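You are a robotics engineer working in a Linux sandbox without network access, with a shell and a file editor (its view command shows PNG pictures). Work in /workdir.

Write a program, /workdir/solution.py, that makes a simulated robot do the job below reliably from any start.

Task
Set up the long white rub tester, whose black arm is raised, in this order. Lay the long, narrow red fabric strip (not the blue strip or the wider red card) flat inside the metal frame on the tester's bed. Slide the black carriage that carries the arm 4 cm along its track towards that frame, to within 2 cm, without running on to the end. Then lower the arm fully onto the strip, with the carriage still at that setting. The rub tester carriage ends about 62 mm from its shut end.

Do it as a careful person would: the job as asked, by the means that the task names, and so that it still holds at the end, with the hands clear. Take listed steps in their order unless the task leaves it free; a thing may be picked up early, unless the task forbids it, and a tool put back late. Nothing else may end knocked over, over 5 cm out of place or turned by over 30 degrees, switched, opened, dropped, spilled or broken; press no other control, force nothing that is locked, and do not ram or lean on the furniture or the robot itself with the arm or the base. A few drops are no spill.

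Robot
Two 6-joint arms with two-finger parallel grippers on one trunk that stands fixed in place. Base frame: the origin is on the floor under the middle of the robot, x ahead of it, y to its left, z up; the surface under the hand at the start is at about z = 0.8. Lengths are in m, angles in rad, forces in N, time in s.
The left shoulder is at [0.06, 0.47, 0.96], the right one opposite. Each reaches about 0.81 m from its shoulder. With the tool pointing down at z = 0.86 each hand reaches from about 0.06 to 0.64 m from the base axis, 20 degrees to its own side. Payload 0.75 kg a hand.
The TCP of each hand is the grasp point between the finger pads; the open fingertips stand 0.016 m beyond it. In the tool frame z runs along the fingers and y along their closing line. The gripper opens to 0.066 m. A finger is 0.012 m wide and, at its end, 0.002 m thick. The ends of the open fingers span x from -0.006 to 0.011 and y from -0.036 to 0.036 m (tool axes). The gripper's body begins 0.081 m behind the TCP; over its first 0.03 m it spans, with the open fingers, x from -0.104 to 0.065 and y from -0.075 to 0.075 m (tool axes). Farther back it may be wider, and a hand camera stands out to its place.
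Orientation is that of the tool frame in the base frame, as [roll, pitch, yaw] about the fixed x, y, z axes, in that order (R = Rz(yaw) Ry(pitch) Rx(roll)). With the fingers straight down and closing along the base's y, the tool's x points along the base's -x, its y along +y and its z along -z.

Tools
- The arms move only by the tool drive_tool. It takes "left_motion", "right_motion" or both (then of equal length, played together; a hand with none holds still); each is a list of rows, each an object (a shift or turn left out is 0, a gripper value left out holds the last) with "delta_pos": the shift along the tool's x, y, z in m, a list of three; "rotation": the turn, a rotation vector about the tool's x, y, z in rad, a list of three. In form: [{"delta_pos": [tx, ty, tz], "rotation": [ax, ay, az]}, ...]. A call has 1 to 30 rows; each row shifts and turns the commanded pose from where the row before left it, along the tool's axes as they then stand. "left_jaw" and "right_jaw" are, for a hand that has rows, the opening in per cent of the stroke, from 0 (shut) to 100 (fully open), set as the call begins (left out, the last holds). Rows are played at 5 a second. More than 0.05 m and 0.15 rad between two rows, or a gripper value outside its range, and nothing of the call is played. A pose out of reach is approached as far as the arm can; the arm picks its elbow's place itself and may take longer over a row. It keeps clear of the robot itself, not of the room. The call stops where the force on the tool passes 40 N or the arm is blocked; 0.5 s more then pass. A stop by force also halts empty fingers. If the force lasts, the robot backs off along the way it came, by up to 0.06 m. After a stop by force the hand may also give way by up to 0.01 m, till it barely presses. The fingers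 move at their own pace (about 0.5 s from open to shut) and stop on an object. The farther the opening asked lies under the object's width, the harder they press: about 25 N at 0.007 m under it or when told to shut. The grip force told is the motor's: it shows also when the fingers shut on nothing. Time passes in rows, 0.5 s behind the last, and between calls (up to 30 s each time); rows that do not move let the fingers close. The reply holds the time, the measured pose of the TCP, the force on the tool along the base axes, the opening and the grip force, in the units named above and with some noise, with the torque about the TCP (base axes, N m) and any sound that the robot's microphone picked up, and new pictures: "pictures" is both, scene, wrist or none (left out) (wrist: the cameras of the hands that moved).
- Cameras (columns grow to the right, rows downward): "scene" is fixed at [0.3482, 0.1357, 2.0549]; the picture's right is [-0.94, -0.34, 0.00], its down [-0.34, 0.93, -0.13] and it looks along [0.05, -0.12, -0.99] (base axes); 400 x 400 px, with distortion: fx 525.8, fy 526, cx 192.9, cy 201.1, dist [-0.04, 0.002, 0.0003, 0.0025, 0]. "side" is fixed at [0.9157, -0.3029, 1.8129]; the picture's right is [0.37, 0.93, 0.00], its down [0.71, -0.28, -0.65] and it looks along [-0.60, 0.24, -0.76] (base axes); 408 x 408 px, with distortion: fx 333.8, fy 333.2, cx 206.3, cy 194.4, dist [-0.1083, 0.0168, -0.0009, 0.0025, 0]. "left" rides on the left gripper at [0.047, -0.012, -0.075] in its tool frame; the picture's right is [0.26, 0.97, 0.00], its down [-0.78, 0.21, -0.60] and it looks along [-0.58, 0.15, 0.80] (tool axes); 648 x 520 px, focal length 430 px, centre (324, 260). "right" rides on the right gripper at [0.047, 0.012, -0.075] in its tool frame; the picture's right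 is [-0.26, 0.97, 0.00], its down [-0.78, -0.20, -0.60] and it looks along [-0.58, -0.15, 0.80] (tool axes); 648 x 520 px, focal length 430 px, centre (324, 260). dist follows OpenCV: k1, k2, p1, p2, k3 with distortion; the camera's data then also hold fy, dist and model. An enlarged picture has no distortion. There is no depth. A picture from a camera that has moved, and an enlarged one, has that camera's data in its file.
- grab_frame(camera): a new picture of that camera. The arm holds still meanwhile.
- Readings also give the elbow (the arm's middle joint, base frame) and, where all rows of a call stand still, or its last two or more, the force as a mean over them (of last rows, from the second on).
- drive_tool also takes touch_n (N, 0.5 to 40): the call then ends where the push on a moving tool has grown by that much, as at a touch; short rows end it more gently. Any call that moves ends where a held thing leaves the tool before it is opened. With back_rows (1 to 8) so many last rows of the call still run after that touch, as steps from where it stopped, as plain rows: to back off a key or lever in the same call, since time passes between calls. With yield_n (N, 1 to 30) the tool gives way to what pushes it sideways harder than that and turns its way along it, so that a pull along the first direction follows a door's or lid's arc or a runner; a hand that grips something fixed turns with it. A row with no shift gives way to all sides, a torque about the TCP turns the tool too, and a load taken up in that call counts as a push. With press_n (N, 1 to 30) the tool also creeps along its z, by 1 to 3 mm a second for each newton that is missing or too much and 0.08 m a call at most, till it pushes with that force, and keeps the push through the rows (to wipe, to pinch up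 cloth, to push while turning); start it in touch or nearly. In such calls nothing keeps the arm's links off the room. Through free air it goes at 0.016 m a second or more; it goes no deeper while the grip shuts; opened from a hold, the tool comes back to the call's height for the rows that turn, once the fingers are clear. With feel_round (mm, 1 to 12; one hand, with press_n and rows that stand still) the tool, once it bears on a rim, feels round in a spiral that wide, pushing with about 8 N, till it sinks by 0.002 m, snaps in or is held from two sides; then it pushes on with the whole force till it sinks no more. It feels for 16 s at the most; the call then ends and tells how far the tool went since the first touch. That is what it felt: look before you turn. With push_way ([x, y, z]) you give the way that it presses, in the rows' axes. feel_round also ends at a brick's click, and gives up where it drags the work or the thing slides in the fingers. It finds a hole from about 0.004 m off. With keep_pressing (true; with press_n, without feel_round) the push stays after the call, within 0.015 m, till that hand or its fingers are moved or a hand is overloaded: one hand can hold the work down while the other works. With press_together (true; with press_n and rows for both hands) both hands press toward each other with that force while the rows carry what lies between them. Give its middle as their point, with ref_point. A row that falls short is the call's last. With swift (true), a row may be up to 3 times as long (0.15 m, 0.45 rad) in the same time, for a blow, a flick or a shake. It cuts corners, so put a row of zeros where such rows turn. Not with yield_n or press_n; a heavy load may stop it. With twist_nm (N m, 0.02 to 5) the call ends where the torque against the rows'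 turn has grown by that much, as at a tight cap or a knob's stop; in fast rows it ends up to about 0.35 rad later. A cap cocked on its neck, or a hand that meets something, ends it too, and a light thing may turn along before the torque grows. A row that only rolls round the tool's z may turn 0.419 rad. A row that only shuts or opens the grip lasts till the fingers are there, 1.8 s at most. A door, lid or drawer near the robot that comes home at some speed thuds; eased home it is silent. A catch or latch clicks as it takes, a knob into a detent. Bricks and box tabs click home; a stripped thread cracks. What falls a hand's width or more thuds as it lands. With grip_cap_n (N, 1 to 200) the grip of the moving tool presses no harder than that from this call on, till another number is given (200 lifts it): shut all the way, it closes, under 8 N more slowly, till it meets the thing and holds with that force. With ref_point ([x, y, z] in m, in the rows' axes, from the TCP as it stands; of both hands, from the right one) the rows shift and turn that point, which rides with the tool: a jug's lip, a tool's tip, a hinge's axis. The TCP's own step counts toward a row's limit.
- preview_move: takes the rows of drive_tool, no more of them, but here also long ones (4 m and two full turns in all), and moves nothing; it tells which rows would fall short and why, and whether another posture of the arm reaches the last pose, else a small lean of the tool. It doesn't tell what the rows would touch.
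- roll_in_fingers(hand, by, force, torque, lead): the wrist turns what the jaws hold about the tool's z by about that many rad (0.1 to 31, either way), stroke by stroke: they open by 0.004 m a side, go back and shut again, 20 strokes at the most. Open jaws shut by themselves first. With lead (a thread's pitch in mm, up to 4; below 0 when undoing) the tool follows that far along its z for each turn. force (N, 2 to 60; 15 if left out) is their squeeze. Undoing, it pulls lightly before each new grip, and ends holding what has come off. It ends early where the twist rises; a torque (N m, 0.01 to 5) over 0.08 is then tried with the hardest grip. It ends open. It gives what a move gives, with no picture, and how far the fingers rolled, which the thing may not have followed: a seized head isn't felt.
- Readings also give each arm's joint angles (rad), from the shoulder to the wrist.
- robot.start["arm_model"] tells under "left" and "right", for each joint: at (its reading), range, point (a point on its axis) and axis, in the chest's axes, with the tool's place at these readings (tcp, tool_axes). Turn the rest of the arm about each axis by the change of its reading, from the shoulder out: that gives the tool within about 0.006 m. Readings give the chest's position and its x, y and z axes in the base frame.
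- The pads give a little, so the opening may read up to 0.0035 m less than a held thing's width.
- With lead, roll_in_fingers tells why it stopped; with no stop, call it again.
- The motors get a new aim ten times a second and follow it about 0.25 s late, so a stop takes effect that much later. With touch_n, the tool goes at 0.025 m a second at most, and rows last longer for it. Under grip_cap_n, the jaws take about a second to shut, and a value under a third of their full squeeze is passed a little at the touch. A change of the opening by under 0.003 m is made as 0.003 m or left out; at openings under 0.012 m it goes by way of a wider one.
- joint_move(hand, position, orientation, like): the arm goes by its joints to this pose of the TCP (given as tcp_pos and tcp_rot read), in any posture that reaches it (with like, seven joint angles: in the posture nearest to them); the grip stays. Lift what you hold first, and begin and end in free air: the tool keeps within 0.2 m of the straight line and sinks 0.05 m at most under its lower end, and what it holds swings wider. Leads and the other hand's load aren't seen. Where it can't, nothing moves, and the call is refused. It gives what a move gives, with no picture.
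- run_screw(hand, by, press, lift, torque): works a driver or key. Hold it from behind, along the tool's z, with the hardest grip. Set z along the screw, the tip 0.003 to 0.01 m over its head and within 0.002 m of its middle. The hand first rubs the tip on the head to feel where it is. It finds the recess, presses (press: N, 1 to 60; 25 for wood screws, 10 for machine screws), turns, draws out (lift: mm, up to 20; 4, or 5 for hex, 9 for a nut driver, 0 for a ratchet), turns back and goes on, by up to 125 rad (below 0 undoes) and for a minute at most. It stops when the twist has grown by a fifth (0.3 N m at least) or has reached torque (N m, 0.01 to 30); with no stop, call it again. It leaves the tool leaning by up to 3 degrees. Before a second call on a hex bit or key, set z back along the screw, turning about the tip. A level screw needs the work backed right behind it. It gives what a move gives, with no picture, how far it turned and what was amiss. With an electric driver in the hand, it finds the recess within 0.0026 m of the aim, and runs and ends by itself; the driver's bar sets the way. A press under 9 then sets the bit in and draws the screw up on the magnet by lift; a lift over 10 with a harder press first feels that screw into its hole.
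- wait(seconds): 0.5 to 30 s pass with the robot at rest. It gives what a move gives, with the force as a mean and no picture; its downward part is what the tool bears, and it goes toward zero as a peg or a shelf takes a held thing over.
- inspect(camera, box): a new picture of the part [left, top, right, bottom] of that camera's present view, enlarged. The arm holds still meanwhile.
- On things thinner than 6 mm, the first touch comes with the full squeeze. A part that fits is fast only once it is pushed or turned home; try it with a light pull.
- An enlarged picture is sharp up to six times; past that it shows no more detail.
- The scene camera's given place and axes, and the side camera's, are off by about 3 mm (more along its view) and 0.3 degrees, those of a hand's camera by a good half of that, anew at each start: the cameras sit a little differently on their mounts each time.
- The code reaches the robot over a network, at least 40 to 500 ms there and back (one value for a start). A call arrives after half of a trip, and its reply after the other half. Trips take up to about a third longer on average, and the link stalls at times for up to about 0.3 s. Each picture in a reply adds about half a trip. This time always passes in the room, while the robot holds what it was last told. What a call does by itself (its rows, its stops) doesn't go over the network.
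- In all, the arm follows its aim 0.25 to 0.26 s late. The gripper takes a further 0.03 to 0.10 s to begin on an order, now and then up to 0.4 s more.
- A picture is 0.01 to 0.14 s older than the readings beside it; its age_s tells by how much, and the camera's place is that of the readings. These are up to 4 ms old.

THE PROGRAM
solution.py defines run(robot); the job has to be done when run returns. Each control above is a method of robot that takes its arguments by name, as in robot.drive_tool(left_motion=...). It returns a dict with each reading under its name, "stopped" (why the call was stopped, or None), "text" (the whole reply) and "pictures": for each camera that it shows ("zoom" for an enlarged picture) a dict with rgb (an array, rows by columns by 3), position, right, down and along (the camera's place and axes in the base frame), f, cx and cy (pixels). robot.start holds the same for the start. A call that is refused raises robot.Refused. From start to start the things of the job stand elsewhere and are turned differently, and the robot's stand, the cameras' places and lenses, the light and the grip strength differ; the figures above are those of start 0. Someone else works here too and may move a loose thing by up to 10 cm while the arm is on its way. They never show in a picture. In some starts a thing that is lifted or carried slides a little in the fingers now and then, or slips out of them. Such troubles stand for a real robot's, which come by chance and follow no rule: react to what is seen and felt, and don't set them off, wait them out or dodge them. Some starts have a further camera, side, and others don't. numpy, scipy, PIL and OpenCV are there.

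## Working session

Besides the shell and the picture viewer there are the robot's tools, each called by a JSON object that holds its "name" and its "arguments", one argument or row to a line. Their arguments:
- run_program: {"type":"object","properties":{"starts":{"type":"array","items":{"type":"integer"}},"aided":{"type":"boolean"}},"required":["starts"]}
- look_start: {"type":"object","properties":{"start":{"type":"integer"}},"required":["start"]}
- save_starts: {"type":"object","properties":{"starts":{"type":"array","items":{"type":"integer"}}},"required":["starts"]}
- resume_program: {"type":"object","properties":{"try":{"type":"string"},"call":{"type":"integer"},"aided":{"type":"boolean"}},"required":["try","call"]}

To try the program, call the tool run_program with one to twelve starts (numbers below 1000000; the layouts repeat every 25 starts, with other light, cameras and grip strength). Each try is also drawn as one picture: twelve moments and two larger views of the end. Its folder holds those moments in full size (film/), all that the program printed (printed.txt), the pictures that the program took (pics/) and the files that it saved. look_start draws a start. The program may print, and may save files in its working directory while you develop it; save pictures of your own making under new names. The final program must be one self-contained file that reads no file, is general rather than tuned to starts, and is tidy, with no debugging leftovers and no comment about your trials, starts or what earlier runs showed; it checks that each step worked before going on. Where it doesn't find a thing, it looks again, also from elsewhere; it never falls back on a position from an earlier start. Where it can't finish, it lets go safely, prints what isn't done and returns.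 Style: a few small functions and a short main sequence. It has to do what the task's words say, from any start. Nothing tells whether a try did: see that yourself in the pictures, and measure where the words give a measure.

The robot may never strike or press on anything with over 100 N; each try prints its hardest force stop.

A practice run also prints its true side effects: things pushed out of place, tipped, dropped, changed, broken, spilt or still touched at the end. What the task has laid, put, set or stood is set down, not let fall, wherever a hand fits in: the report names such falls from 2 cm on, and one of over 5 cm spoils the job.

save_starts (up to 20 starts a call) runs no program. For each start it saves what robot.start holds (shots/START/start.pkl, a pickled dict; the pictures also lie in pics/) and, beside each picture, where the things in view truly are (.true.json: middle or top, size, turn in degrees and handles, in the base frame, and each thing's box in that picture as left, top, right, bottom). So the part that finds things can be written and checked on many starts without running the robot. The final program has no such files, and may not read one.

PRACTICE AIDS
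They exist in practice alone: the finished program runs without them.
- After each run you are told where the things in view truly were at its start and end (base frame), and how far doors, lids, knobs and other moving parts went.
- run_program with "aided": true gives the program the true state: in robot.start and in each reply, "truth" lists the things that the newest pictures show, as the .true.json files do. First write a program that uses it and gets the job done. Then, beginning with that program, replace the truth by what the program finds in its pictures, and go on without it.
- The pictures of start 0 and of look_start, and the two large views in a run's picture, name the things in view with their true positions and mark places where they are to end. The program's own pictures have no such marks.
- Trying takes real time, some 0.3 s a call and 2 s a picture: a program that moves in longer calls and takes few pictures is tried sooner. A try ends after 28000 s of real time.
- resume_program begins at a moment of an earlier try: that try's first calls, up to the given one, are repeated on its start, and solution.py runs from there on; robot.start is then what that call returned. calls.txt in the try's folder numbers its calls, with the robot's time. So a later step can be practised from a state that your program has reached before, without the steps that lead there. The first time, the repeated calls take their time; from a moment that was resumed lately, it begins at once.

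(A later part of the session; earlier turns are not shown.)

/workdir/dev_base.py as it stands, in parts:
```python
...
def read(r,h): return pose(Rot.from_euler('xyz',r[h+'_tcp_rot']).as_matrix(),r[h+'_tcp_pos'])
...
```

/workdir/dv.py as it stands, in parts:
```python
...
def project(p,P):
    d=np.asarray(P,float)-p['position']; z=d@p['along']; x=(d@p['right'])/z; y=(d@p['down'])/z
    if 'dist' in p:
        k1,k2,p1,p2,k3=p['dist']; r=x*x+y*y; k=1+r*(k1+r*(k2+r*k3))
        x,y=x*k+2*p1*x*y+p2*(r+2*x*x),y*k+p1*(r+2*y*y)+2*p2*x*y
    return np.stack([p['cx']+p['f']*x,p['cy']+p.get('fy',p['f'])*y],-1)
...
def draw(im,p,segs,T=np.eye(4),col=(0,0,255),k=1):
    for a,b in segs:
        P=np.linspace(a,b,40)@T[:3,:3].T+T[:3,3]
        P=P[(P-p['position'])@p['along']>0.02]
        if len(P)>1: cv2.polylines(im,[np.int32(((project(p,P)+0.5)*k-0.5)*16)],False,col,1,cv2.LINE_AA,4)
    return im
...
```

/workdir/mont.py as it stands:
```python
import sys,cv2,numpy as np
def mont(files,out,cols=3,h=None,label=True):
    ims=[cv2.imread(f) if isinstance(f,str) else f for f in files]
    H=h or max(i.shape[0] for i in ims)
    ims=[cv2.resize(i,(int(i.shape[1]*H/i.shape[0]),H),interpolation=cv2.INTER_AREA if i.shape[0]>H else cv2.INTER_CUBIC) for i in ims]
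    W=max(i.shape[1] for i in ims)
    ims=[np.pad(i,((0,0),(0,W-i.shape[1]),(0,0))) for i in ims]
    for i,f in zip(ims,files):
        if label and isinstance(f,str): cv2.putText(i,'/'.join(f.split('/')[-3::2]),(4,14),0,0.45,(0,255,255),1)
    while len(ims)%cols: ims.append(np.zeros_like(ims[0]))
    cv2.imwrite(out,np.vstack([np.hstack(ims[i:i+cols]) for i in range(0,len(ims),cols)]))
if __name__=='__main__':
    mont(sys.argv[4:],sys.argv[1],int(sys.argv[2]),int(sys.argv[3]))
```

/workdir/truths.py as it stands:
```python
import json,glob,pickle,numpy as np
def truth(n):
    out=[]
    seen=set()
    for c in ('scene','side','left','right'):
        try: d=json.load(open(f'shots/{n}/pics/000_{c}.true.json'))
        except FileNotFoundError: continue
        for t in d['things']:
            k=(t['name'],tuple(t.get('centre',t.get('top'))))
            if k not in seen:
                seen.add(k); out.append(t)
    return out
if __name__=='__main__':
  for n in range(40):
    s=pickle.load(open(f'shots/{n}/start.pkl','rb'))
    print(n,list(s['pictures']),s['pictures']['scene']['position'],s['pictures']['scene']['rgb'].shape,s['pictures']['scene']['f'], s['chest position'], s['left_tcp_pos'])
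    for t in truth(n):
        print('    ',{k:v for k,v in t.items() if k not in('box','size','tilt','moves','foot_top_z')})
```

View /workdir/v/a.png

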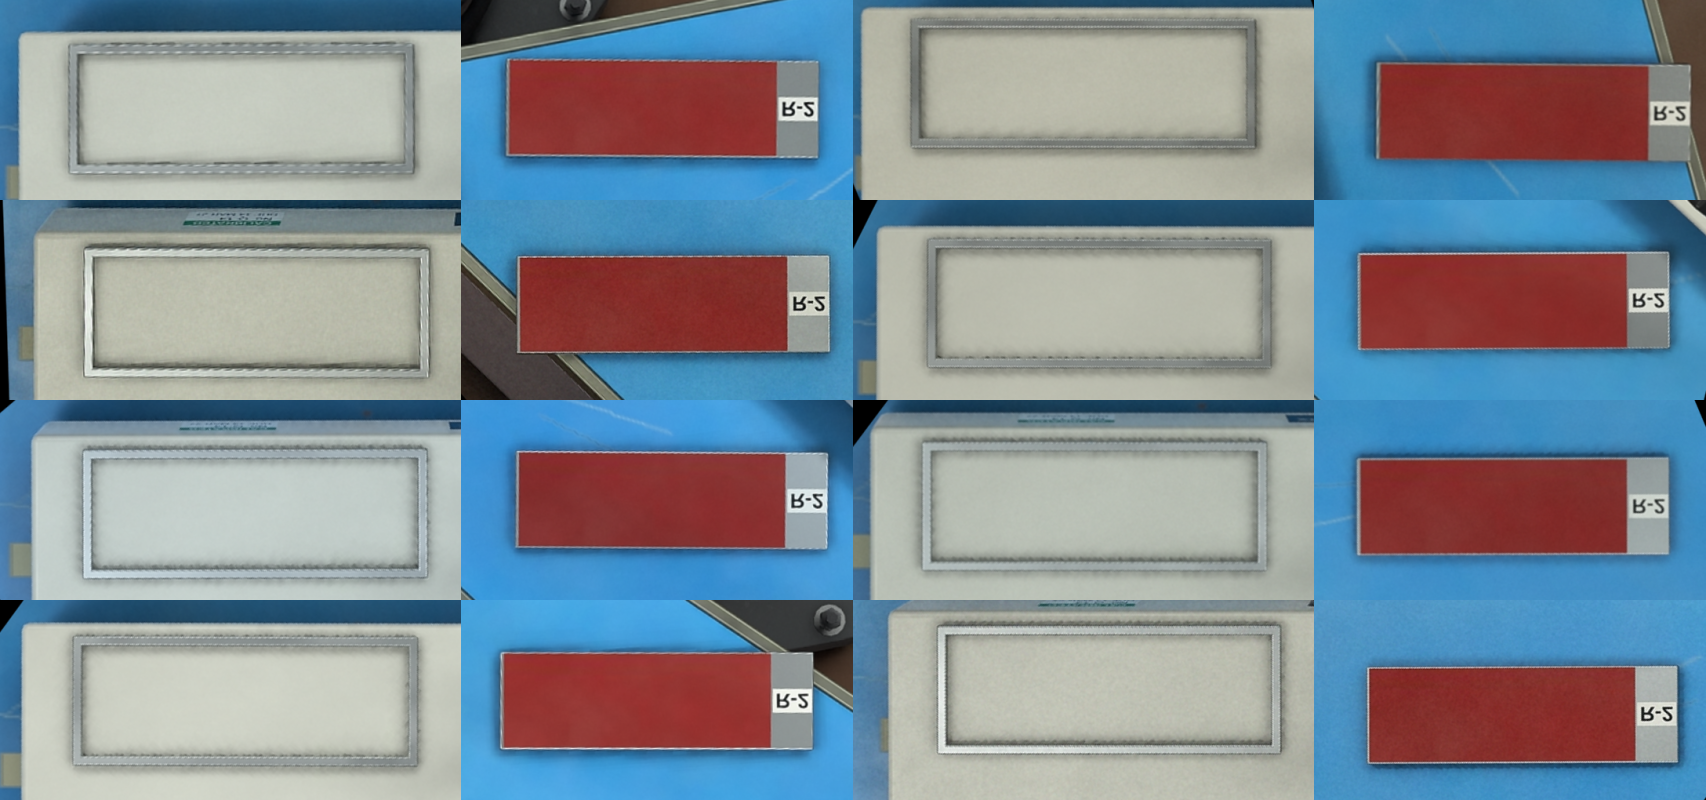

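```bash
cd /workdir; cat > vis.py <<'E'
import cv2
import numpy as np
from scipy.ndimage import gaussian_filter1d
from scipy.optimize import least_squares
from scipy.spatial.transform import Rotation

BENCH, BED = 0.800, 0.862
UP = np.array([0.0, 0.0, 1.0])

def turn(axis, degrees):
    return Rotation.from_euler(axis, degrees, degrees=True).as_matrix()

def pose(rotation=np.eye(3), position=(0, 0, 0)):
    T = np.eye(4)
    T[:3, :3], T[:3, 3] = rotation, position
    return T

def place(T, points):
    return np.asarray(points, float) @ T[:3, :3].T + T[:3, 3]

def sample(picture, points):
    """The colours that a picture shows at base-frame points (an array ... x ... x 3); NaN out of view."""
    ray = points - picture["position"]
    depth = np.maximum(ray @ picture["along"], 1e-3)
    x, y = ray @ picture["right"] / depth, ray @ picture["down"] / depth
    k1, k2, p1, p2, k3 = picture.get("dist", (0,) * 5)
    r = x * x + y * y
    k = 1 + r * (k1 + r * (k2 + r * k3))
    column = picture["cx"] + picture["f"] * (x * k + 2 * p1 * x * y + p2 * (r + 2 * x * x))
    row = picture["cy"] + picture.get("fy", picture["f"]) * (y * k + p1 * (r + 2 * y * y) + 2 * p2 * x * y)
    return cv2.remap(np.float32(picture["rgb"]), np.float32(column), np.float32(row), cv2.INTER_LINEAR, borderValue=(np.nan,) * 3)

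def patch(picture, T, xs, ys, z=0.0):
    x, y = np.meshgrid(xs, ys)
    return sample(picture, place(T, np.dstack([x, y, np.full_like(x, z)])))

def redness(rgb):
    return np.clip((rgb[..., 0] - rgb[..., 1:].max(-1)) / (rgb[..., 0] + 20) / 0.3, 0, 1)

def whiteness(rgb):
    return rgb.min(-1) / 255

STEP = 0.0002
def red_edge(rgb):
    return -gaussian_filter1d(redness(rgb), 2, order=1) * 5

def bed_edge(rgb):
    return -gaussian_filter1d(whiteness(rgb), 4, order=1) * 25

def rim(rgb):
    slope = np.abs(gaussian_filter1d(np.log(rgb + 10), 2, axis=-2, order=1)).mean(-1)*30
    half = round(0.0025 / STEP)
    return np.sqrt(np.roll(slope, half, -1) * np.roll(slope, -half, -1))

def probes(kind, a, b, z, n):
    """n short pieces of the edge from a to b, which has the object on its left."""
    a, b = np.array([*a, z]), np.array([*b, z])
    return [(kind, a + (b - a) * (i + 0.5) / n, (b - a) / n) for i in range(n)]

def outline(kind, x0, x1, y, z):
    return (probes(kind, (x0, -y), (x1, -y), z, 8) + probes(kind, (x1, -y), (x1, y), z, 4)
            + probes(kind, (x1, y), (x0, y), z, 8) + probes(kind, (x0, y), (x0, -y), z, 4))

CLOTH = outline(red_edge, -0.079, 0.059, 0.024, 0.006)
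FRAME = outline(rim, -0.0855, 0.0855, 0.0305, 0.003)
BED_EDGES = probes(bed_edge, (0.2, 0.04), (-0.1, 0.04), -0.001, 12) + probes(bed_edge, (-0.1, -0.1), (0.1, -0.1), -0.001, 8)+ probes(bed_edge, (-0.113, 0.035), (-0.113, -0.095), -0.001, 5)

def trace(picture, T, model, reach):
    found = []
    offsets = np.arange(-reach - 0.004, reach + 0.004, STEP)
    for kind, middle, piece in model:
        out = np.cross(piece, UP) / np.linalg.norm(piece)
        points = middle + np.linspace(-0.35, 0.35, 9)[:, None, None] * piece + offsets[:, None] * out
        score = kind(sample(picture, place(T, points)).mean(0))
        score = np.nan_to_num(score) * (np.abs(offsets) <= reach) * (1 - 0.5 * (offsets / reach) ** 2)
        if score.max() > 0.15:
            ray = place(T, middle + offsets[score.argmax()] * out) - picture["position"]
            found.append((middle, piece, ray / np.linalg.norm(ray)))
    return np.reshape(found, (-1, 3, 3))

def fit(picture, guess, stages, pivot, spread):
    def moved(x):
        R = Rotation.from_rotvec(x[:3] * spread[:3]).as_matrix()
        return pose(R, pivot - R @ pivot + x[3:] * spread[3:]) @ guess
    def misses(x):
        T = moved(x)
        normal = np.cross(place(T, found[:, 0]) - picture["position"], found[:, 1] @ T[:3, :3].T)
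        return np.sum(normal * found[:, 2], 1) / np.linalg.norm(normal, axis=1) * picture["f"]
    x = np.zeros(6)
    for model, reach in stages:
        found = trace(picture, moved(x), model, reach)
        soft = 1 + reach * 300
        x = least_squares(lambda x: np.r_[np.arcsinh(misses(x) / soft), x*0.5], x).x
    return moved(x), int(np.sum(np.abs(misses(x)) < 2)), found
E
cat > t2.py <<'E'
from dv import *
from truths import truth
import vis,time
from vis import *
ims=[]
def show(p,T,found,models):
    im=p['rgb'][...,::-1].copy()
    for m in models:
        for k,mid,pc in m: draw(im,p,[(mid-pc*.3,mid+pc*.3)],T,(0,255,0))
    for f in found:
        u=project(p,p['position']+f[2]); cv2.circle(im,tuple(np.int32(np.round(u))),2,(0,255,255),-1)
    return im
SP=np.array([.05,.05,.05,.01,.01,.01])
def err(T,T0,tcp):
    E=T0@np.linalg.inv(T) # read -> true
    return np.round((place(E,tcp)-tcp)*1000,1),np.round(np.degrees(Rot.from_matrix(E[:3,:3]).as_rotvec()),1)
if __name__=='__main__':
 for n in (1,2,3,4,5,6,9,10):
    L=pickle.load(open(f'runs/010_start{n}/log.pkl','rb'))
    t=truth(n); bed=np.array([x for x in t if x['name']=='rub tester bed'][0]['top'])
    for tag,h,C,r in L:
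        if 'right' not in r.get('pictures',{}): continue
        p=r['pictures']['right']; tcp=np.array(r['right_tcp_pos'])
        if tag[0]=='f':
            T0=pose(turn('z',90),bed)
            G=T0 if tag in('f0','f1') else T
            st=[(BED_EDGES,.025),(BED_EDGES,.01),(BED_EDGES+FRAME,.015),(FRAME,.004),(FRAME,.0015)] if tag in('f0','f1') else [(FRAME,.006),(FRAME,.003),(FRAME,.0015)]
            T,k,found=fit(p,G,st,tcp,SP if tag in('f0','f1') else SP*.2); ms=[FRAME,BED_EDGES]
        else:
            tr=r['truth']; tr=tr['things'] if isinstance(tr,dict) else tr
            s=[x for x in tr if x['name']=='rub specimen'][0]
            T0=pose(turn('z',s['yaw']),[*s['centre'][:2],.8])
            G=T0 if tag in('s0','s1') else T
            T,k,found=fit(p,G,[(CLOTH,.022),(CLOTH,.01),(CLOTH,.003),(CLOTH,.0015)],tcp,SP if tag in('s0','s1') else SP*.2); ms=[CLOTH]
        print(n,tag,k,len(found),*err(T,T0,tcp))
        if tag in('s1','f1'): ims.append(show(p,T,found,ms))
 mont(ims,'v/a.png',4,400)
E
time python3 t2.py | awk '{printf "%s%s", $0, (NR%2?"   |   ":"\n")}'
```

```text
1 s0 24 24 [ 1.9 -3.  -2.8] [-2.1 -2.   3. ]   |   1 s1 24 24 [-4.8 -2.6 -6.4] [-2.4 -1.8  3.5]
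1 s2 23 23 [-5.1 -1.9 -5.3] [-2.3 -2.   3.8]   |   1 s3 17 17 [-5.7 -0.7 -5.2] [-2.3 -2.2  3.9]
1 f0 18 18 [ 2.1 -1.8 -7.9] [-1.3 -1.5  0.9]   |   1 f1 22 24 [  2.1   5.5 -18.9] [ 0.3 -0.8  3.6]
1 f2 16 17 [  1.4  10.7 -15.8] [-1.3 -1.2  3.2]   |   1 f3 14 14 [  0.9  13.  -11.7] [-3.2 -1.5  3.2]
1 f3 14 14 [ 1.3  7.  -8.1] [-3.8 -1.9  2.7]   |   1 f4 15 15 [ 0.6  5.  -7.8] [-3.4 -2.1  2.5]
1 f4 15 15 [ 0.6  4.  -7.9] [-3.  -2.3  2.4]   |   2 s0 17 17 [ 3.8 -0.2 -3. ] [-1.3 -1.8  2.1]
2 s1 24 24 [ 0.3  0.5 -2.7] [-1.2 -1.5  2.8]   |   2 s2 17 17 [-0.   1.6 -2.7] [-1.2 -1.6  2.9]
2 s3 15 15 [-0.6  1.7 -2.4] [-1.2 -1.7  2.9]   |   2 f0 17 17 [ 3.1  2.2 -7.3] [-1.2 -0.7  0.9]
2 f1 23 24 [  2.6   7.  -17.1] [ 0.6 -1.6  1.8]   |   2 f2 17 17 [  2.8  10.9 -14.9] [ 0.1 -1.4  1.6]
2 f3 14 14 [ 3.5 11.2 -9.9] [-1.6 -1.3  2.2]   |   2 f3 14 14 [ 3.5 12.8 -9.9] [-2.2 -1.2  2.1]
2 f4 13 15 [ 3.6  6.  -7.1] [-2.  -1.4  1.2]   |   2 f4 14 15 [ 3.8  3.6 -7.4] [-1.  -1.5  1.3]
3 s0 23 23 [-4.8 -5.8  4.4] [-0.3  0.8 -1.3]   |   3 s1 24 24 [-1.1 -7.3  1.7] [-0.8 -0.2 -2.2]
3 s2 19 19 [ 0.6 -7.7  1.6] [-0.7 -0.2 -2.2]   |   3 s3 17 17 [ 1.9 -7.8  2. ] [-0.8  0.1 -2.2]
3 s3 17 17 [ 2.8 -7.7  2. ] [-0.8  0.3 -2.2]   |   3 f0 18 18 [ 0.9 -1.8 -0.8] [-0.3  2.2  0.3]
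3 f1 24 24 [-2.1 -5.8 -0.2] [2.1 0.6 0.5]   |   3 f2 16 17 [-0.7 -2.3  1.2] [1.4 1.  0.7]
3 f3 15 15 [-0.4 -1.3  1.8] [1.3 1.4 0.6]   |   3 f3 15 15 [-0.1 -0.8  1.7] [1.  1.7 0.7]
3 f4 13 14 [ 2.1  8.9 -3.3] [ 1.4  1.8 -0.2]   |   3 f4 14 15 [ 3.3  7.4 -1. ] [-0.5  1.9  0.4]
4 s0 18 18 [-0.7 -0.1  0.7] [-0.9  0.   0.6]   |   4 s1 24 24 [-1.3 -0.3 -0.7] [0.1 0.3 1. ]
4 s2 17 17 [-1.   0.4 -0.4] [-0.   0.2  1.1]   |   4 s3 15 15 [-0.7  1.  -0. ] [-0.3  0.2  1. ]
4 f0 17 17 [ 2.   1.6 -4.2] [-0.6  0.9  1.4]   |   4 f1 20 23 [  1.3   5.2 -14. ] [ 2.7 -0.8  1.9]
4 f2 15 16 [  1.7   9.7 -10.8] [ 1.6 -0.4  1.3]   |   4 f3 13 14 [ 1.7 10.7 -7.8] [ 0.5 -0.2  0.8]
4 f4 14 15 [ 2.8  3.2 -3.7] [ 0.1 -0.3  0.4]   |   4 f4 15 15 [ 3.4  1.9 -2.7] [-0.  -0.2  1. ]
5 s0 17 17 [-0.1  5.2 -1.7] [ 0.4 -2.8 -0.8]   |   5 s1 24 24 [-2.   2.9 -2.5] [-0.3 -2.4 -0.6]
5 s2 0 0 [ 20.6 -58.5  -2.3] [-0.2 -2.5  6.4]   |   5 s3 0 0 [ 18.  -57.8  -2.1] [-0.2 -2.5  6.4]
5 s3 0 0 [ 17.8 -57.7  -2.1] [-0.2 -2.5  6.4]   |   5 f0 17 17 [ 3.1  6.6 -9.7] [-0.  -1.1 -1.8]
5 f1 23 23 [-2.3  5.  -7.3] [-0.7 -2.6 -1.4]   |   5 f2 16 17 [ 2.4  6.1 -9.8] [ 0.6 -2.3 -1.8]
5 f3 14 15 [ 3.3  6.3 -6.6] [-0.  -1.9 -1.3]   |   5 f4 15 15 [ 3.3  6.2 -5.9] [-0.4 -1.6 -1.4]
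5 f4 15 15 [ 3.4  7.1 -5.6] [-0.6 -1.5 -1.4]   |   6 s0 17 17 [-1.4 -2.1  2.8] [0.6 0.3 1.1]
6 s1 23 23 [ 1.5 -2.   2.3] [1.4 0.2 1.1]   |   6 s2 17 17 [ 1.8 -1.8  2.8] [1.1 0.1 0.9]
6 s3 15 15 [ 2.  -1.1  3.1] [0.8 0.2 0.9]   |   6 s3 14 14 [ 2.1 -1.4  3.2] [0.6 0.3 0.9]
6 f0 17 17 [ 2.3  0.8 -3.5] [1.1 1.4 2.4]   |   6 f1 16 17 [-0.1 -0.7  2.6] [-2.   0.1 -0.1]
6 f2 10 12 [ 3.2 -1.6 -3.4] [-1.6 -0.1  1. ]   |   6 f3 8 9 [ 3.7 -2.  -3. ] [-1.2 -0.2  1.6]
6 f4 9 10 [ 3.6 -2.  -2.2] [-0.9 -0.2  1.9]   |   6 f4 9 11 [ 4.2 -2.1 -1.3] [-0.1 -0.3  1.6]
9 s0 17 17 [ 1.2 -4.1 -1.7] [-0.1  1.3 -0.4]   |   9 s1 20 20 [-0.1 -2.6 -2.4] [-1.   0.4 -0.7]
9 s2 15 15 [ 0.4 -3.4 -1.9] [-0.8  0.5 -0.8]   |   9 s3 15 15 [ 1.1 -3.3 -1.6] [-0.8  0.6 -1. ]
9 f0 17 17 [-0.6 -0.5 -5.2] [0.2 1.1 0.6]   |   9 f1 23 23 [  3.9   4.3 -14. ] [3.3 1.4 0.7]
9 f2 16 17 [ 4.3  9.  -9.4] [1.7 1.3 1. ]   |   9 f3 12 13 [ 4.   9.8 -7.4] [0.6 1.3 1.1]
9 f4 14 15 [ 3.7 11.3 -6.2] [-0.2  1.2  0.9]   |   9 f4 15 15 [ 3.8 11.3 -5.4] [-0.4  1.1  0.7]
10 s0 17 17 [-2.8 -4.3  0.6] [ 0.5  1.5 -4.5]   |   10 s1 21 21 [ 0.5 -7.7 -1.6] [ 1.   1.1 -5. ]
10 s2 16 16 [ 1.3 -8.2 -1.4] [ 1.3  1.1 -5. ]   |   10 s3 15 15 [ 2.6 -8.3 -1.4] [ 1.4  1.2 -5.1]
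10 s3 14 14 [ 2.5 -8.2 -1.3] [ 1.4  1.5 -5.2]   |   10 f0 17 17 [ 1.1 -1.1 -2.6] [ 1.   2.4 -2.5]
10 f1 22 22 [ 1.  -2.3 -0. ] [ 2.   2.6 -3. ]   |   10 f2 17 17 [ 6.   0.4 -0.5] [ 1.9  2.8 -3.3]
10 f3 14 15 [ 5.8 -0.8  0.3] [ 1.8  3.  -3.3]   |   10 f3 14 15 [ 6.  -1.3  0.2] [ 2.   3.2 -3.4]
10 f4 15 15 [ 6.3 -1.2  0.2] [ 1.9  3.3 -3.5]   |   
real	0m6.173s
user	0m5.763s
sys	0m0.311s
```

View /workdir/v/a.png

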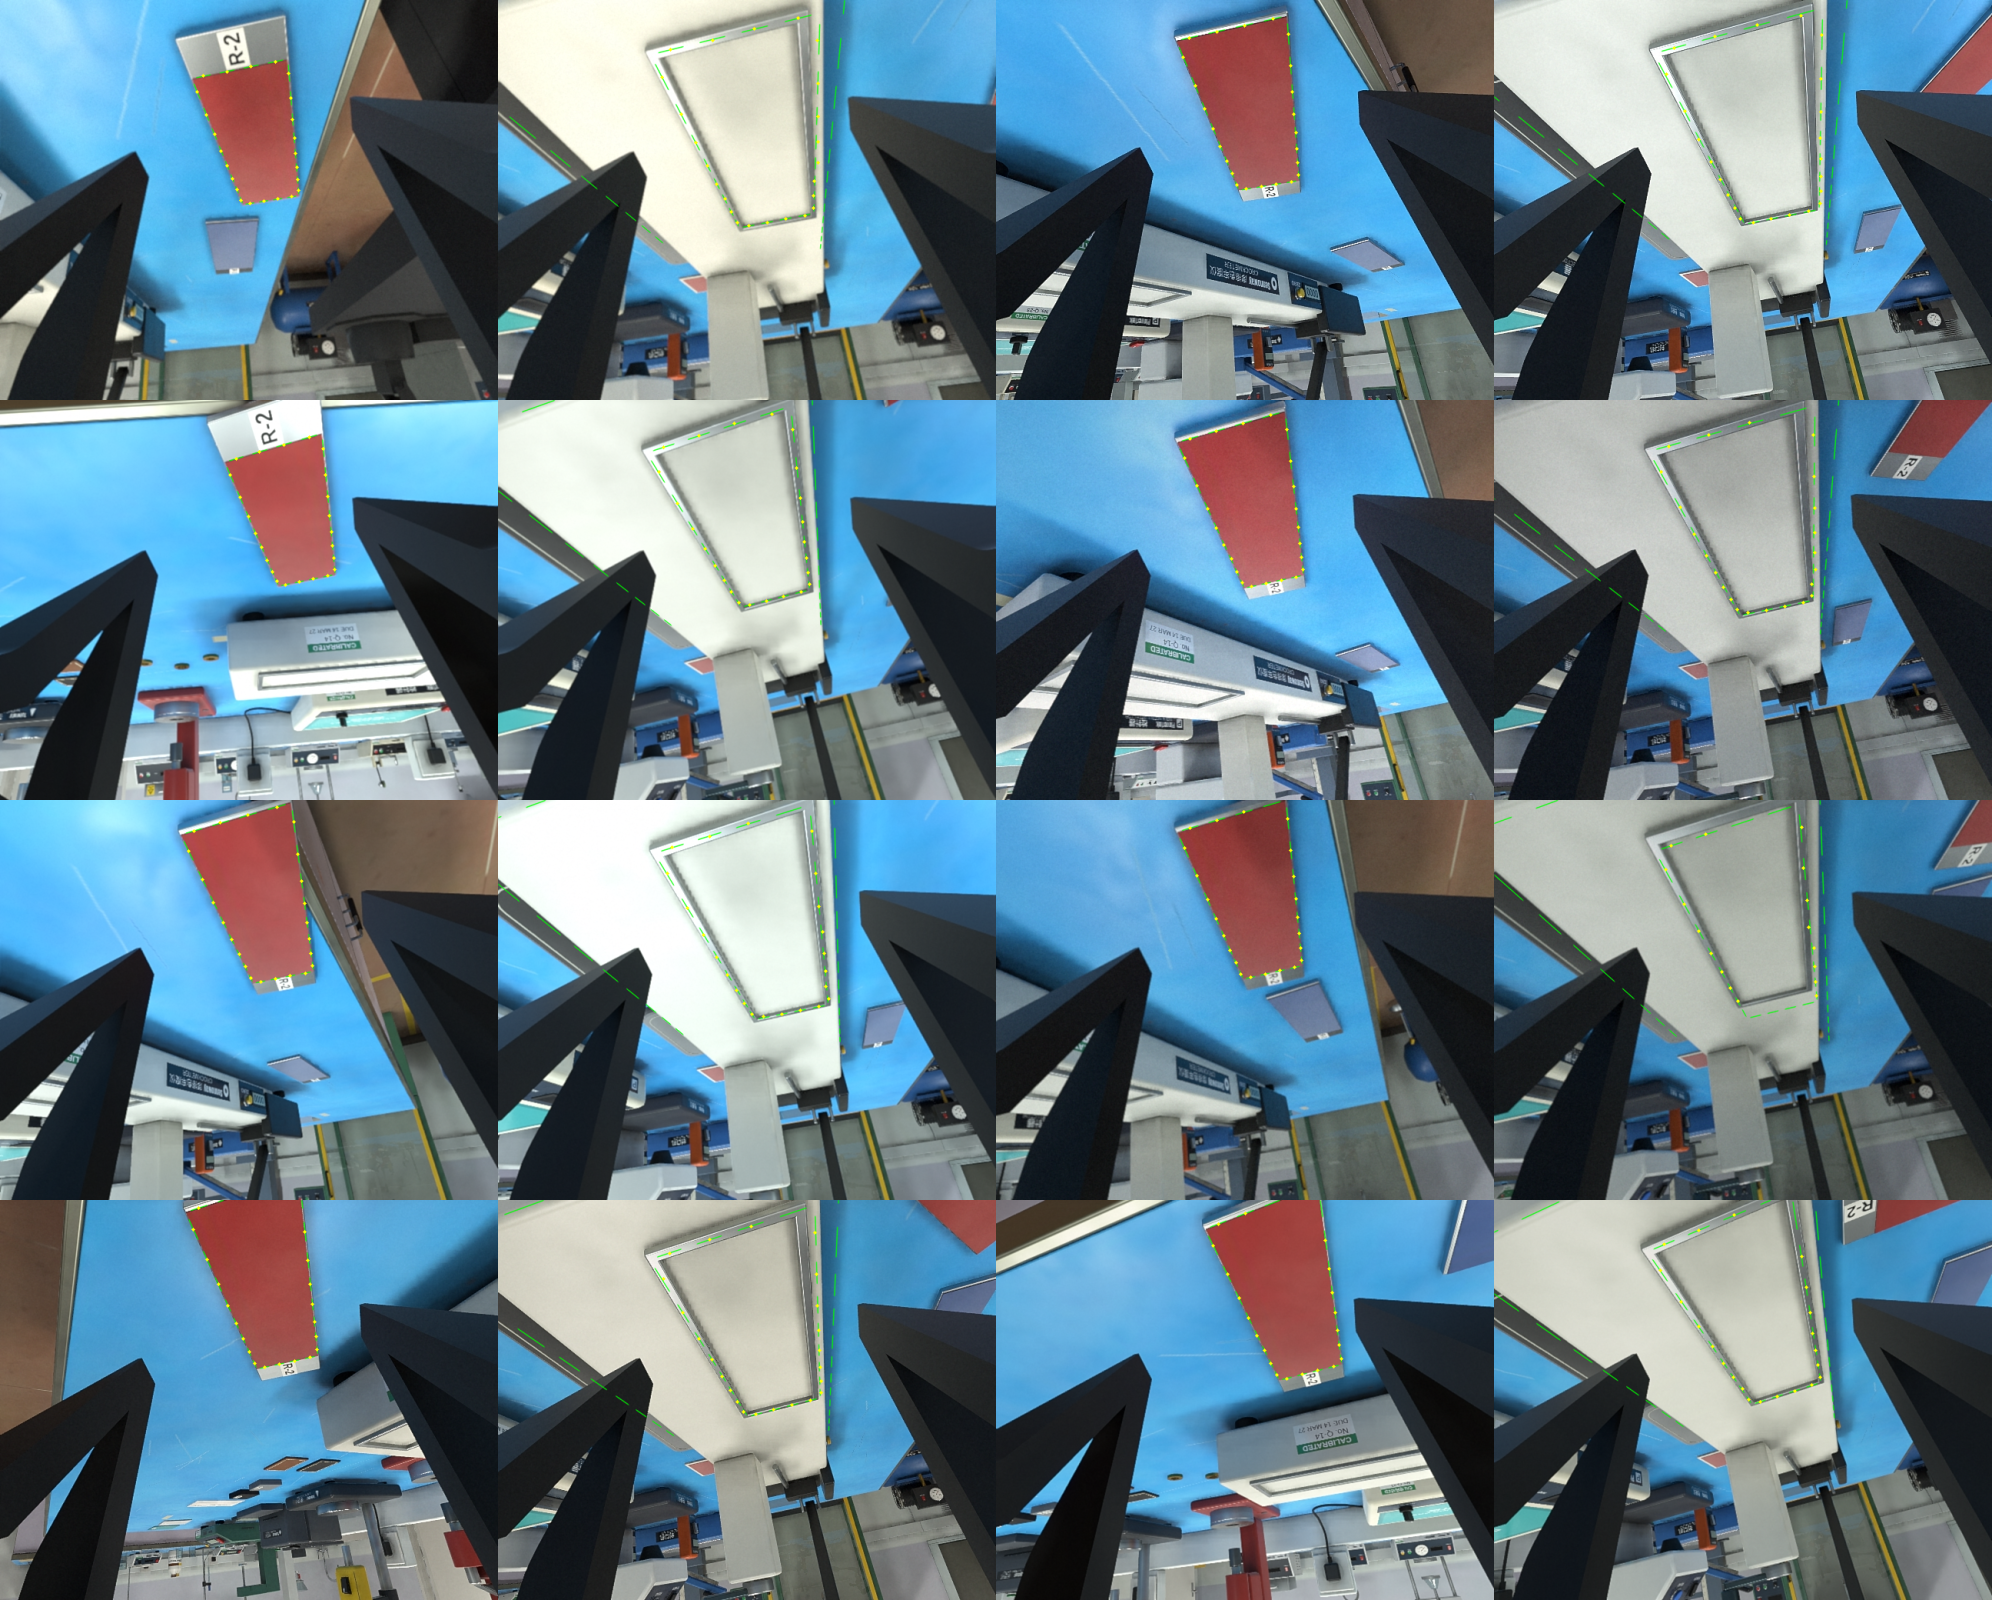

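```bash
cd /workdir; python3 - <<'E'
from dv import *
ims=[]
for n in (1,5,6):
    L=pickle.load(open(f'runs/010_start{n}/log.pkl','rb'))
    r=[l for l in L if l[0]=='f1'][0][3]; im=r['pictures']['right']['rgb'][0:310,170:440,::-1]
    ims.append(cv2.resize(im,None,fx=2.4,fy=2.4,interpolation=cv2.INTER_CUBIC))
mont(ims,'v/a.png',3)
E
```

```text
(no output)
```

View /workdir/v/a.png

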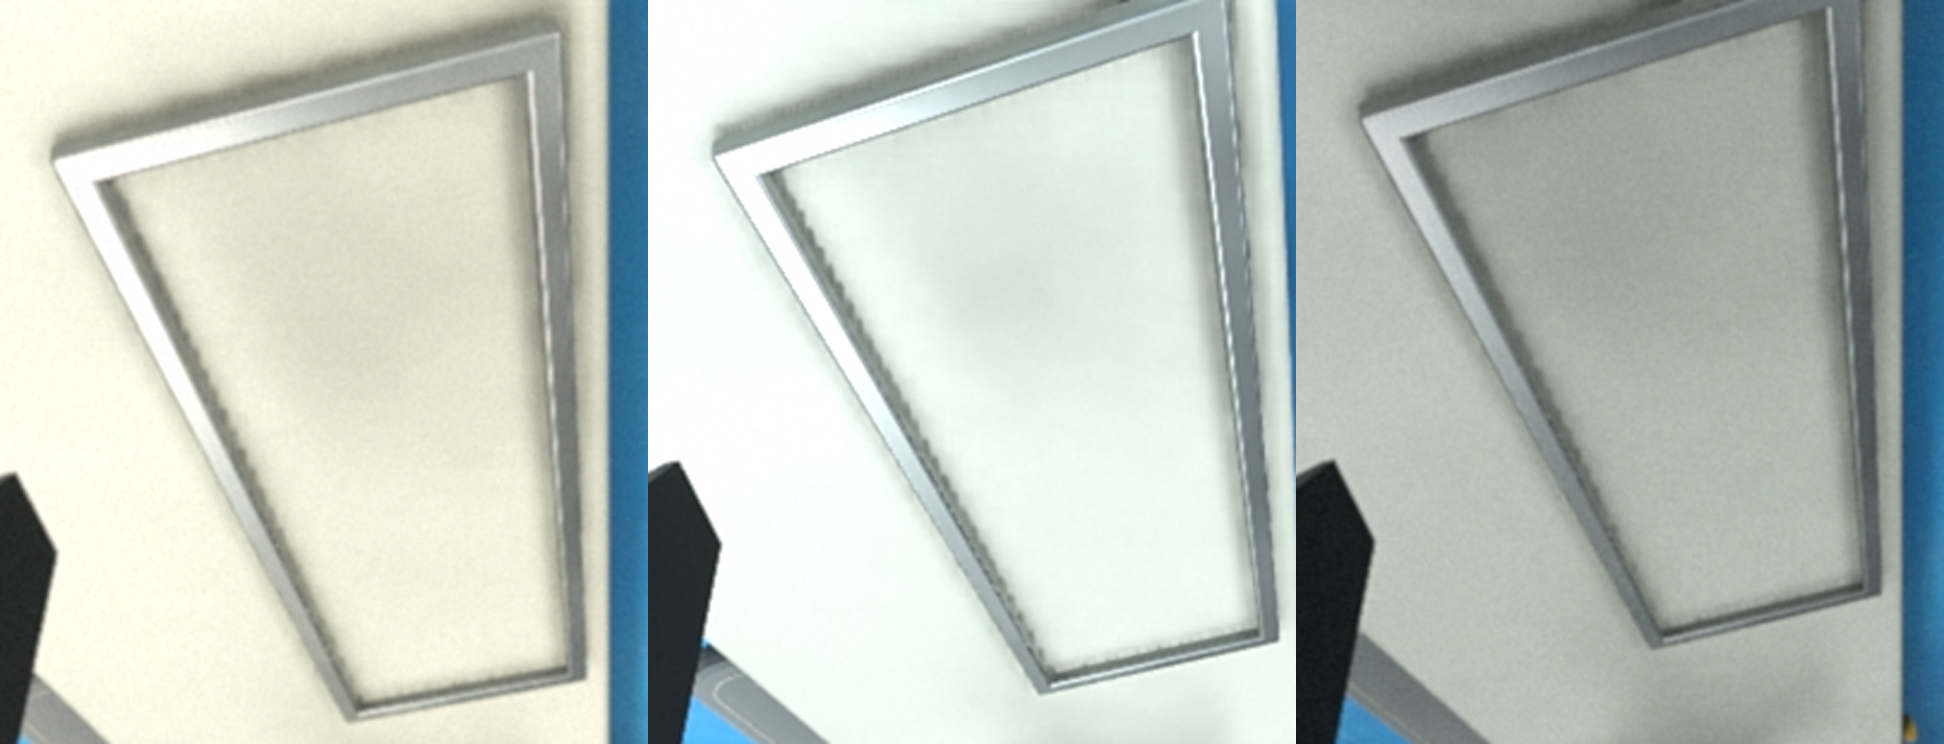

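```bash
cd /workdir; python3 - <<'E'
s=open('vis.py').read()
i=s.index('def sample('); j=s.index('def fit(')
new='''def project(picture, points):
    ray = np.asarray(points) - picture["position"]
    depth = np.maximum(ray @ picture["along"], 1e-3)
    x, y = ray @ picture["right"] / depth, ray @ picture["down"] / depth
    k1, k2, p1, p2, k3 = picture.get("dist", (0,) * 5)
    r = x * x + y * y
    k = 1 + r * (k1 + r * (k2 + r * k3))
    return np.stack([picture["cx"] + picture["f"] * (x * k + 2 * p1 * x * y + p2 * (r + 2 * x * x)),
                     picture["cy"] + picture.get("fy", picture["f"]) * (y * k + p1 * (r + 2 * y * y) + 2 * p2 * x * y)], -1)

def sample(picture, points):
    return cv2.remap(np.float32(picture["rgb"]), np.float32(project(picture, points)), None, cv2.INTER_LINEAR, borderValue=(np.nan,) * 3)

def patch(picture, T, xs, ys, z=0.0):
    x, y = np.meshgrid(xs, ys)
    return sample(picture, place(T, np.dstack([x, y, np.full_like(x, z)])))

def redness(rgb):
    return np.clip((rgb[..., 0] - rgb[..., 1:].max(-1)) / (rgb[..., 0] + 20) / 0.3, 0, 1)

def slope(profile, pixels):
    return np.nan_to_num(gaussian_filter1d(profile, pixels * FINE, order=1) * FINE)

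FINE = 4
def cloth_edge(rgb, step):
    return -slope(redness(rgb), 1) / 0.06

def bed_edge(rgb, step):
    return -slope(rgb[:, 0], 1) / 15

def rim_edge(rgb, step):
    rise = slope(np.log(rgb.mean(1) + 10), 0.7) / 0.02
    peaks = np.flatnonzero((rise > 1) & (rise >= np.roll(rise, 1)) & (rise > np.roll(rise, -1)))
    score=np.zeros(len(rise)); score[peaks]=2+peaks
    return score

def rim_band(rgb, step):
    steep = np.abs(slope(np.log(rgb.mean(1) + 10), 0.7)) / 0.01
    half = round(0.0025 / step)
    return np.sqrt(np.roll(steep, half) * np.roll(steep, -half))

def probes(kind, a, b, z, n):
    a, b = np.array([*a, z]), np.array([*b, z])
    return [(kind, a + (b - a) * (i + 0.5) / n, (b - a) / n) for i in range(n)]

def outline(kind, x0, x1, y, z):
    return (probes(kind, (x0, -y), (x1, -y), z, 8) + probes(kind, (x1, -y), (x1, y), z, 4)
            + probes(kind, (x1, y), (x0, y), z, 8) + probes(kind, (x0, y), (x0, -y), z, 4))

CLOTH = outline(cloth_edge, -0.079, 0.059, 0.024, 0.006)
BAND = outline(rim_band, -0.0855, 0.0855, 0.0305, 0.003)
RH=0.003
RIM_ENDS = probes(rim_edge, (0.088, -0.028), (0.088, 0.028), RH, 5) + probes(rim_edge, (-0.083, -0.024), (-0.083, 0.024), RH, 5)
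RIM_SIDES = probes(rim_edge, (-0.085, -0.033), (0.085, -0.033), RH, 10) + probes(rim_edge, (0.085, 0.033), (-0.085, 0.033), RH, 10)
BED_EDGES = probes(bed_edge, (0.3, 0.04), (-0.1, 0.04), -0.001, 16) + probes(bed_edge, (-0.1, -0.1), (0.1, -0.1), -0.001, 8)+ probes(bed_edge, (-0.113, 0.035), (-0.113, -0.095), -0.001, 5)

def trace(picture, T, model, reach):
    found = []
    for kind, middle, piece in model:
        out = np.cross(piece, UP) / np.linalg.norm(piece)
        a, b, c = project(picture, place(T, [middle, middle + 0.001 * out, middle + 0.01*piece]))
        step = 0.001 / FINE * np.linalg.norm(c - a) / abs(np.linalg.det([b - a, c - a])+1e-9)
        n = int(np.clip(reach / step, 2 * FINE, 600))
        offsets = np.arange(-n - 10 * FINE, n + 10 * FINE + 1) * step
        points = middle + np.linspace(-0.4, 0.4, 15)[:, None, None] * piece + offsets[:, None] * out
        score = kind(sample(picture, place(T, points)).mean(0), step)
        score[:10 * FINE] = score[-10 * FINE:] = 0
        if score.max() > 1:
            ray = place(T, middle + offsets[score.argmax()] * out) - picture["position"]
            found.append((middle, piece, ray / np.linalg.norm(ray)))
    return np.reshape(found, (-1, 3, 3))

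'''
open('vis.py','w').write(s[:i]+new+s[j:])
s=open('t2.py').read()
s=s.replace("[(BED_EDGES,.025),(BED_EDGES,.01),(BED_EDGES+FRAME,.015),(FRAME,.004),(FRAME,.0015)]","[(BED_EDGES,.025),(BED_EDGES+RIM_ENDS,.02),(RIM_ENDS+RIM_SIDES,.004),(RIM_ENDS+RIM_SIDES,.002)]")
s=s.replace("[(FRAME,.006),(FRAME,.003),(FRAME,.0015)]","[(RIM_ENDS+RIM_SIDES,.005),(RIM_ENDS+RIM_SIDES,.002)]").replace("[FRAME,BED_EDGES]","[RIM_ENDS,RIM_SIDES,BED_EDGES]")
s=s.replace("print(n,tag,k,len(found),*err(T,T0,tcp))","if tag[0]=='f' and tag!=last: print(n,tag,k,len(found),*err(T,T0,tcp))\n        last=tag").replace("if tag in('s1','f1'): ims.append(show(p,T,found,ms))","if tag in('f1','f2'): ims.append(show(p,T,found,ms)[:400,100:500])")
s=s.replace("ims=[]","ims=[];last=0").replace("4,400)","4,400)")
open('t2.py','w').write(s)
E
time python3 t2.py | awk '{printf "%s%s", $0, (NR%5?" | ":"\n")}' | sed 's/  */ /g'
```

```text
1 f0 19 22 [ 2. 3.3 -12.2] [-1.5 -1.3 0.9] | 1 f1 25 30 [ -0.3 2. -11.1] [-1.5 -0.9 3. ] | 1 f2 19 22 [-0.8 -1.3 -9.6] [-1.6 -1.3 3.5] | 1 f3 13 15 [-1.3 -2. -8.4] [-1.6 -1.4 3.7] | 1 f4 17 19 [-2.2 0.3 -8.4] [-1.9 -1.8 3.4]
2 f0 21 21 [ 5.3 7.6 -19.9] [ 0.3 -0.2 1.4] | 2 f1 27 29 [ 2.8 6.1 -13.8] [-0.3 -0. 2.4] | 2 f2 16 20 [ 2.9 7. -9.4] [-1.4 -0.3 2.9] | 2 f3 15 18 [ 1.8 7.4 -7.7] [-2. -0.5 3. ] | 2 f4 12 16 [ 3.1 14.8 -9.7] [-2.9 -0.9 1.4]
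3 f0 18 22 [ 0.3 5.5 -7.2] [-0.6 2.4 0.1] | 3 f1 26 29 [ 2.1 -2.4 -3.7] [1.8 3. 1. ] | 3 f2 18 20 [ 2.8 -1.3 -1.5] [1.2 2.8 1.7] | 3 f3 15 18 [ 1.6 0.1 -0.9] [0.9 2.7 0.9] | 3 f4 16 18 [1.7 0. 0.1] [0.4 2.6 1.5]
4 f0 19 20 [ 2.9 10.6 -18.1] [0.4 1.3 1.3] | 4 f1 27 29 [ 1.6 3.4 -8.7] [1.1 1.3 1.9] | 4 f2 16 20 [ 2.1 2.3 -5.2] [0.7 1. 2.5] | 4 f3 16 18 [ 1.4 0.4 -3.6] [0.6 0.8 2.2] | 4 f4 14 18 [ 1.1 -0.4 -3.2] [0.5 0.8 2.2]
5 f0 18 20 [ 4. 7.2 -8.4] [-0.4 -0.7 -1.7] | 5 f1 24 30 [ 2.2 6.5 -9.2] [-0.6 -0.1 -0.6] | 5 f2 17 19 [ 1.9 5. -7.6] [-0.2 -0.4 -0.6] | 5 f3 16 18 [ 1.3 7.6 -6.5] [-0.5 -0.6 -1. ] | 5 f4 17 18 [ 0.5 8.3 -5.5] [-1.2 -0.9 -1.3]
6 f0 19 22 [ 3.1 0.7 -15. ] [3.4 1.8 2.6] | 6 f1 27 29 [ 4.1 2.2 -5.9] [3.1 1.7 2.2] | 6 f2 17 19 [ 3.6 4.4 -3.3] [2.3 1.5 2.1] | 6 f3 16 17 [ 3.1 5.8 -1.2] [1.2 1.3 1.8] | 6 f4 13 17 [2.7 3.7 0. ] [1.1 1.4 2.7]
9 f0 22 22 [ 2.1 11.9 -18.7] [0.4 1.7 1. ] | 9 f1 27 30 [ 2.5 2.6 -10.1] [2.4 1.7 1.3] | 9 f2 16 20 [ 2.7 5.1 -7.1] [1.5 1.5 1.5] | 9 f3 16 18 [ 1.8 6.1 -6. ] [0.8 1.4 0.9] | 9 f4 13 15 [ 3.5 10.6 -8. ] [1.1 1.2 0.6]
10 f0 21 21 [ 3.1 1.4 -17.7] [ 3.5 3. -2.1] | 10 f1 27 28 [ 4. 1.3 -7. ] [ 3.3 3.9 -2.4] | 10 f2 19 21 [ 4.6 1.3 -2.6] [ 2.4 4. -1.9] | 10 f3 14 18 [ 3.2 3.5 -0.6] [ 1.2 4. -2.7] | 10 f4 18 19 [3.4 2.7 0.3] [ 0.9 3.7 -3.5]
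real	0m8.380s
user	0m7.991s
sys	0m0.273s
```

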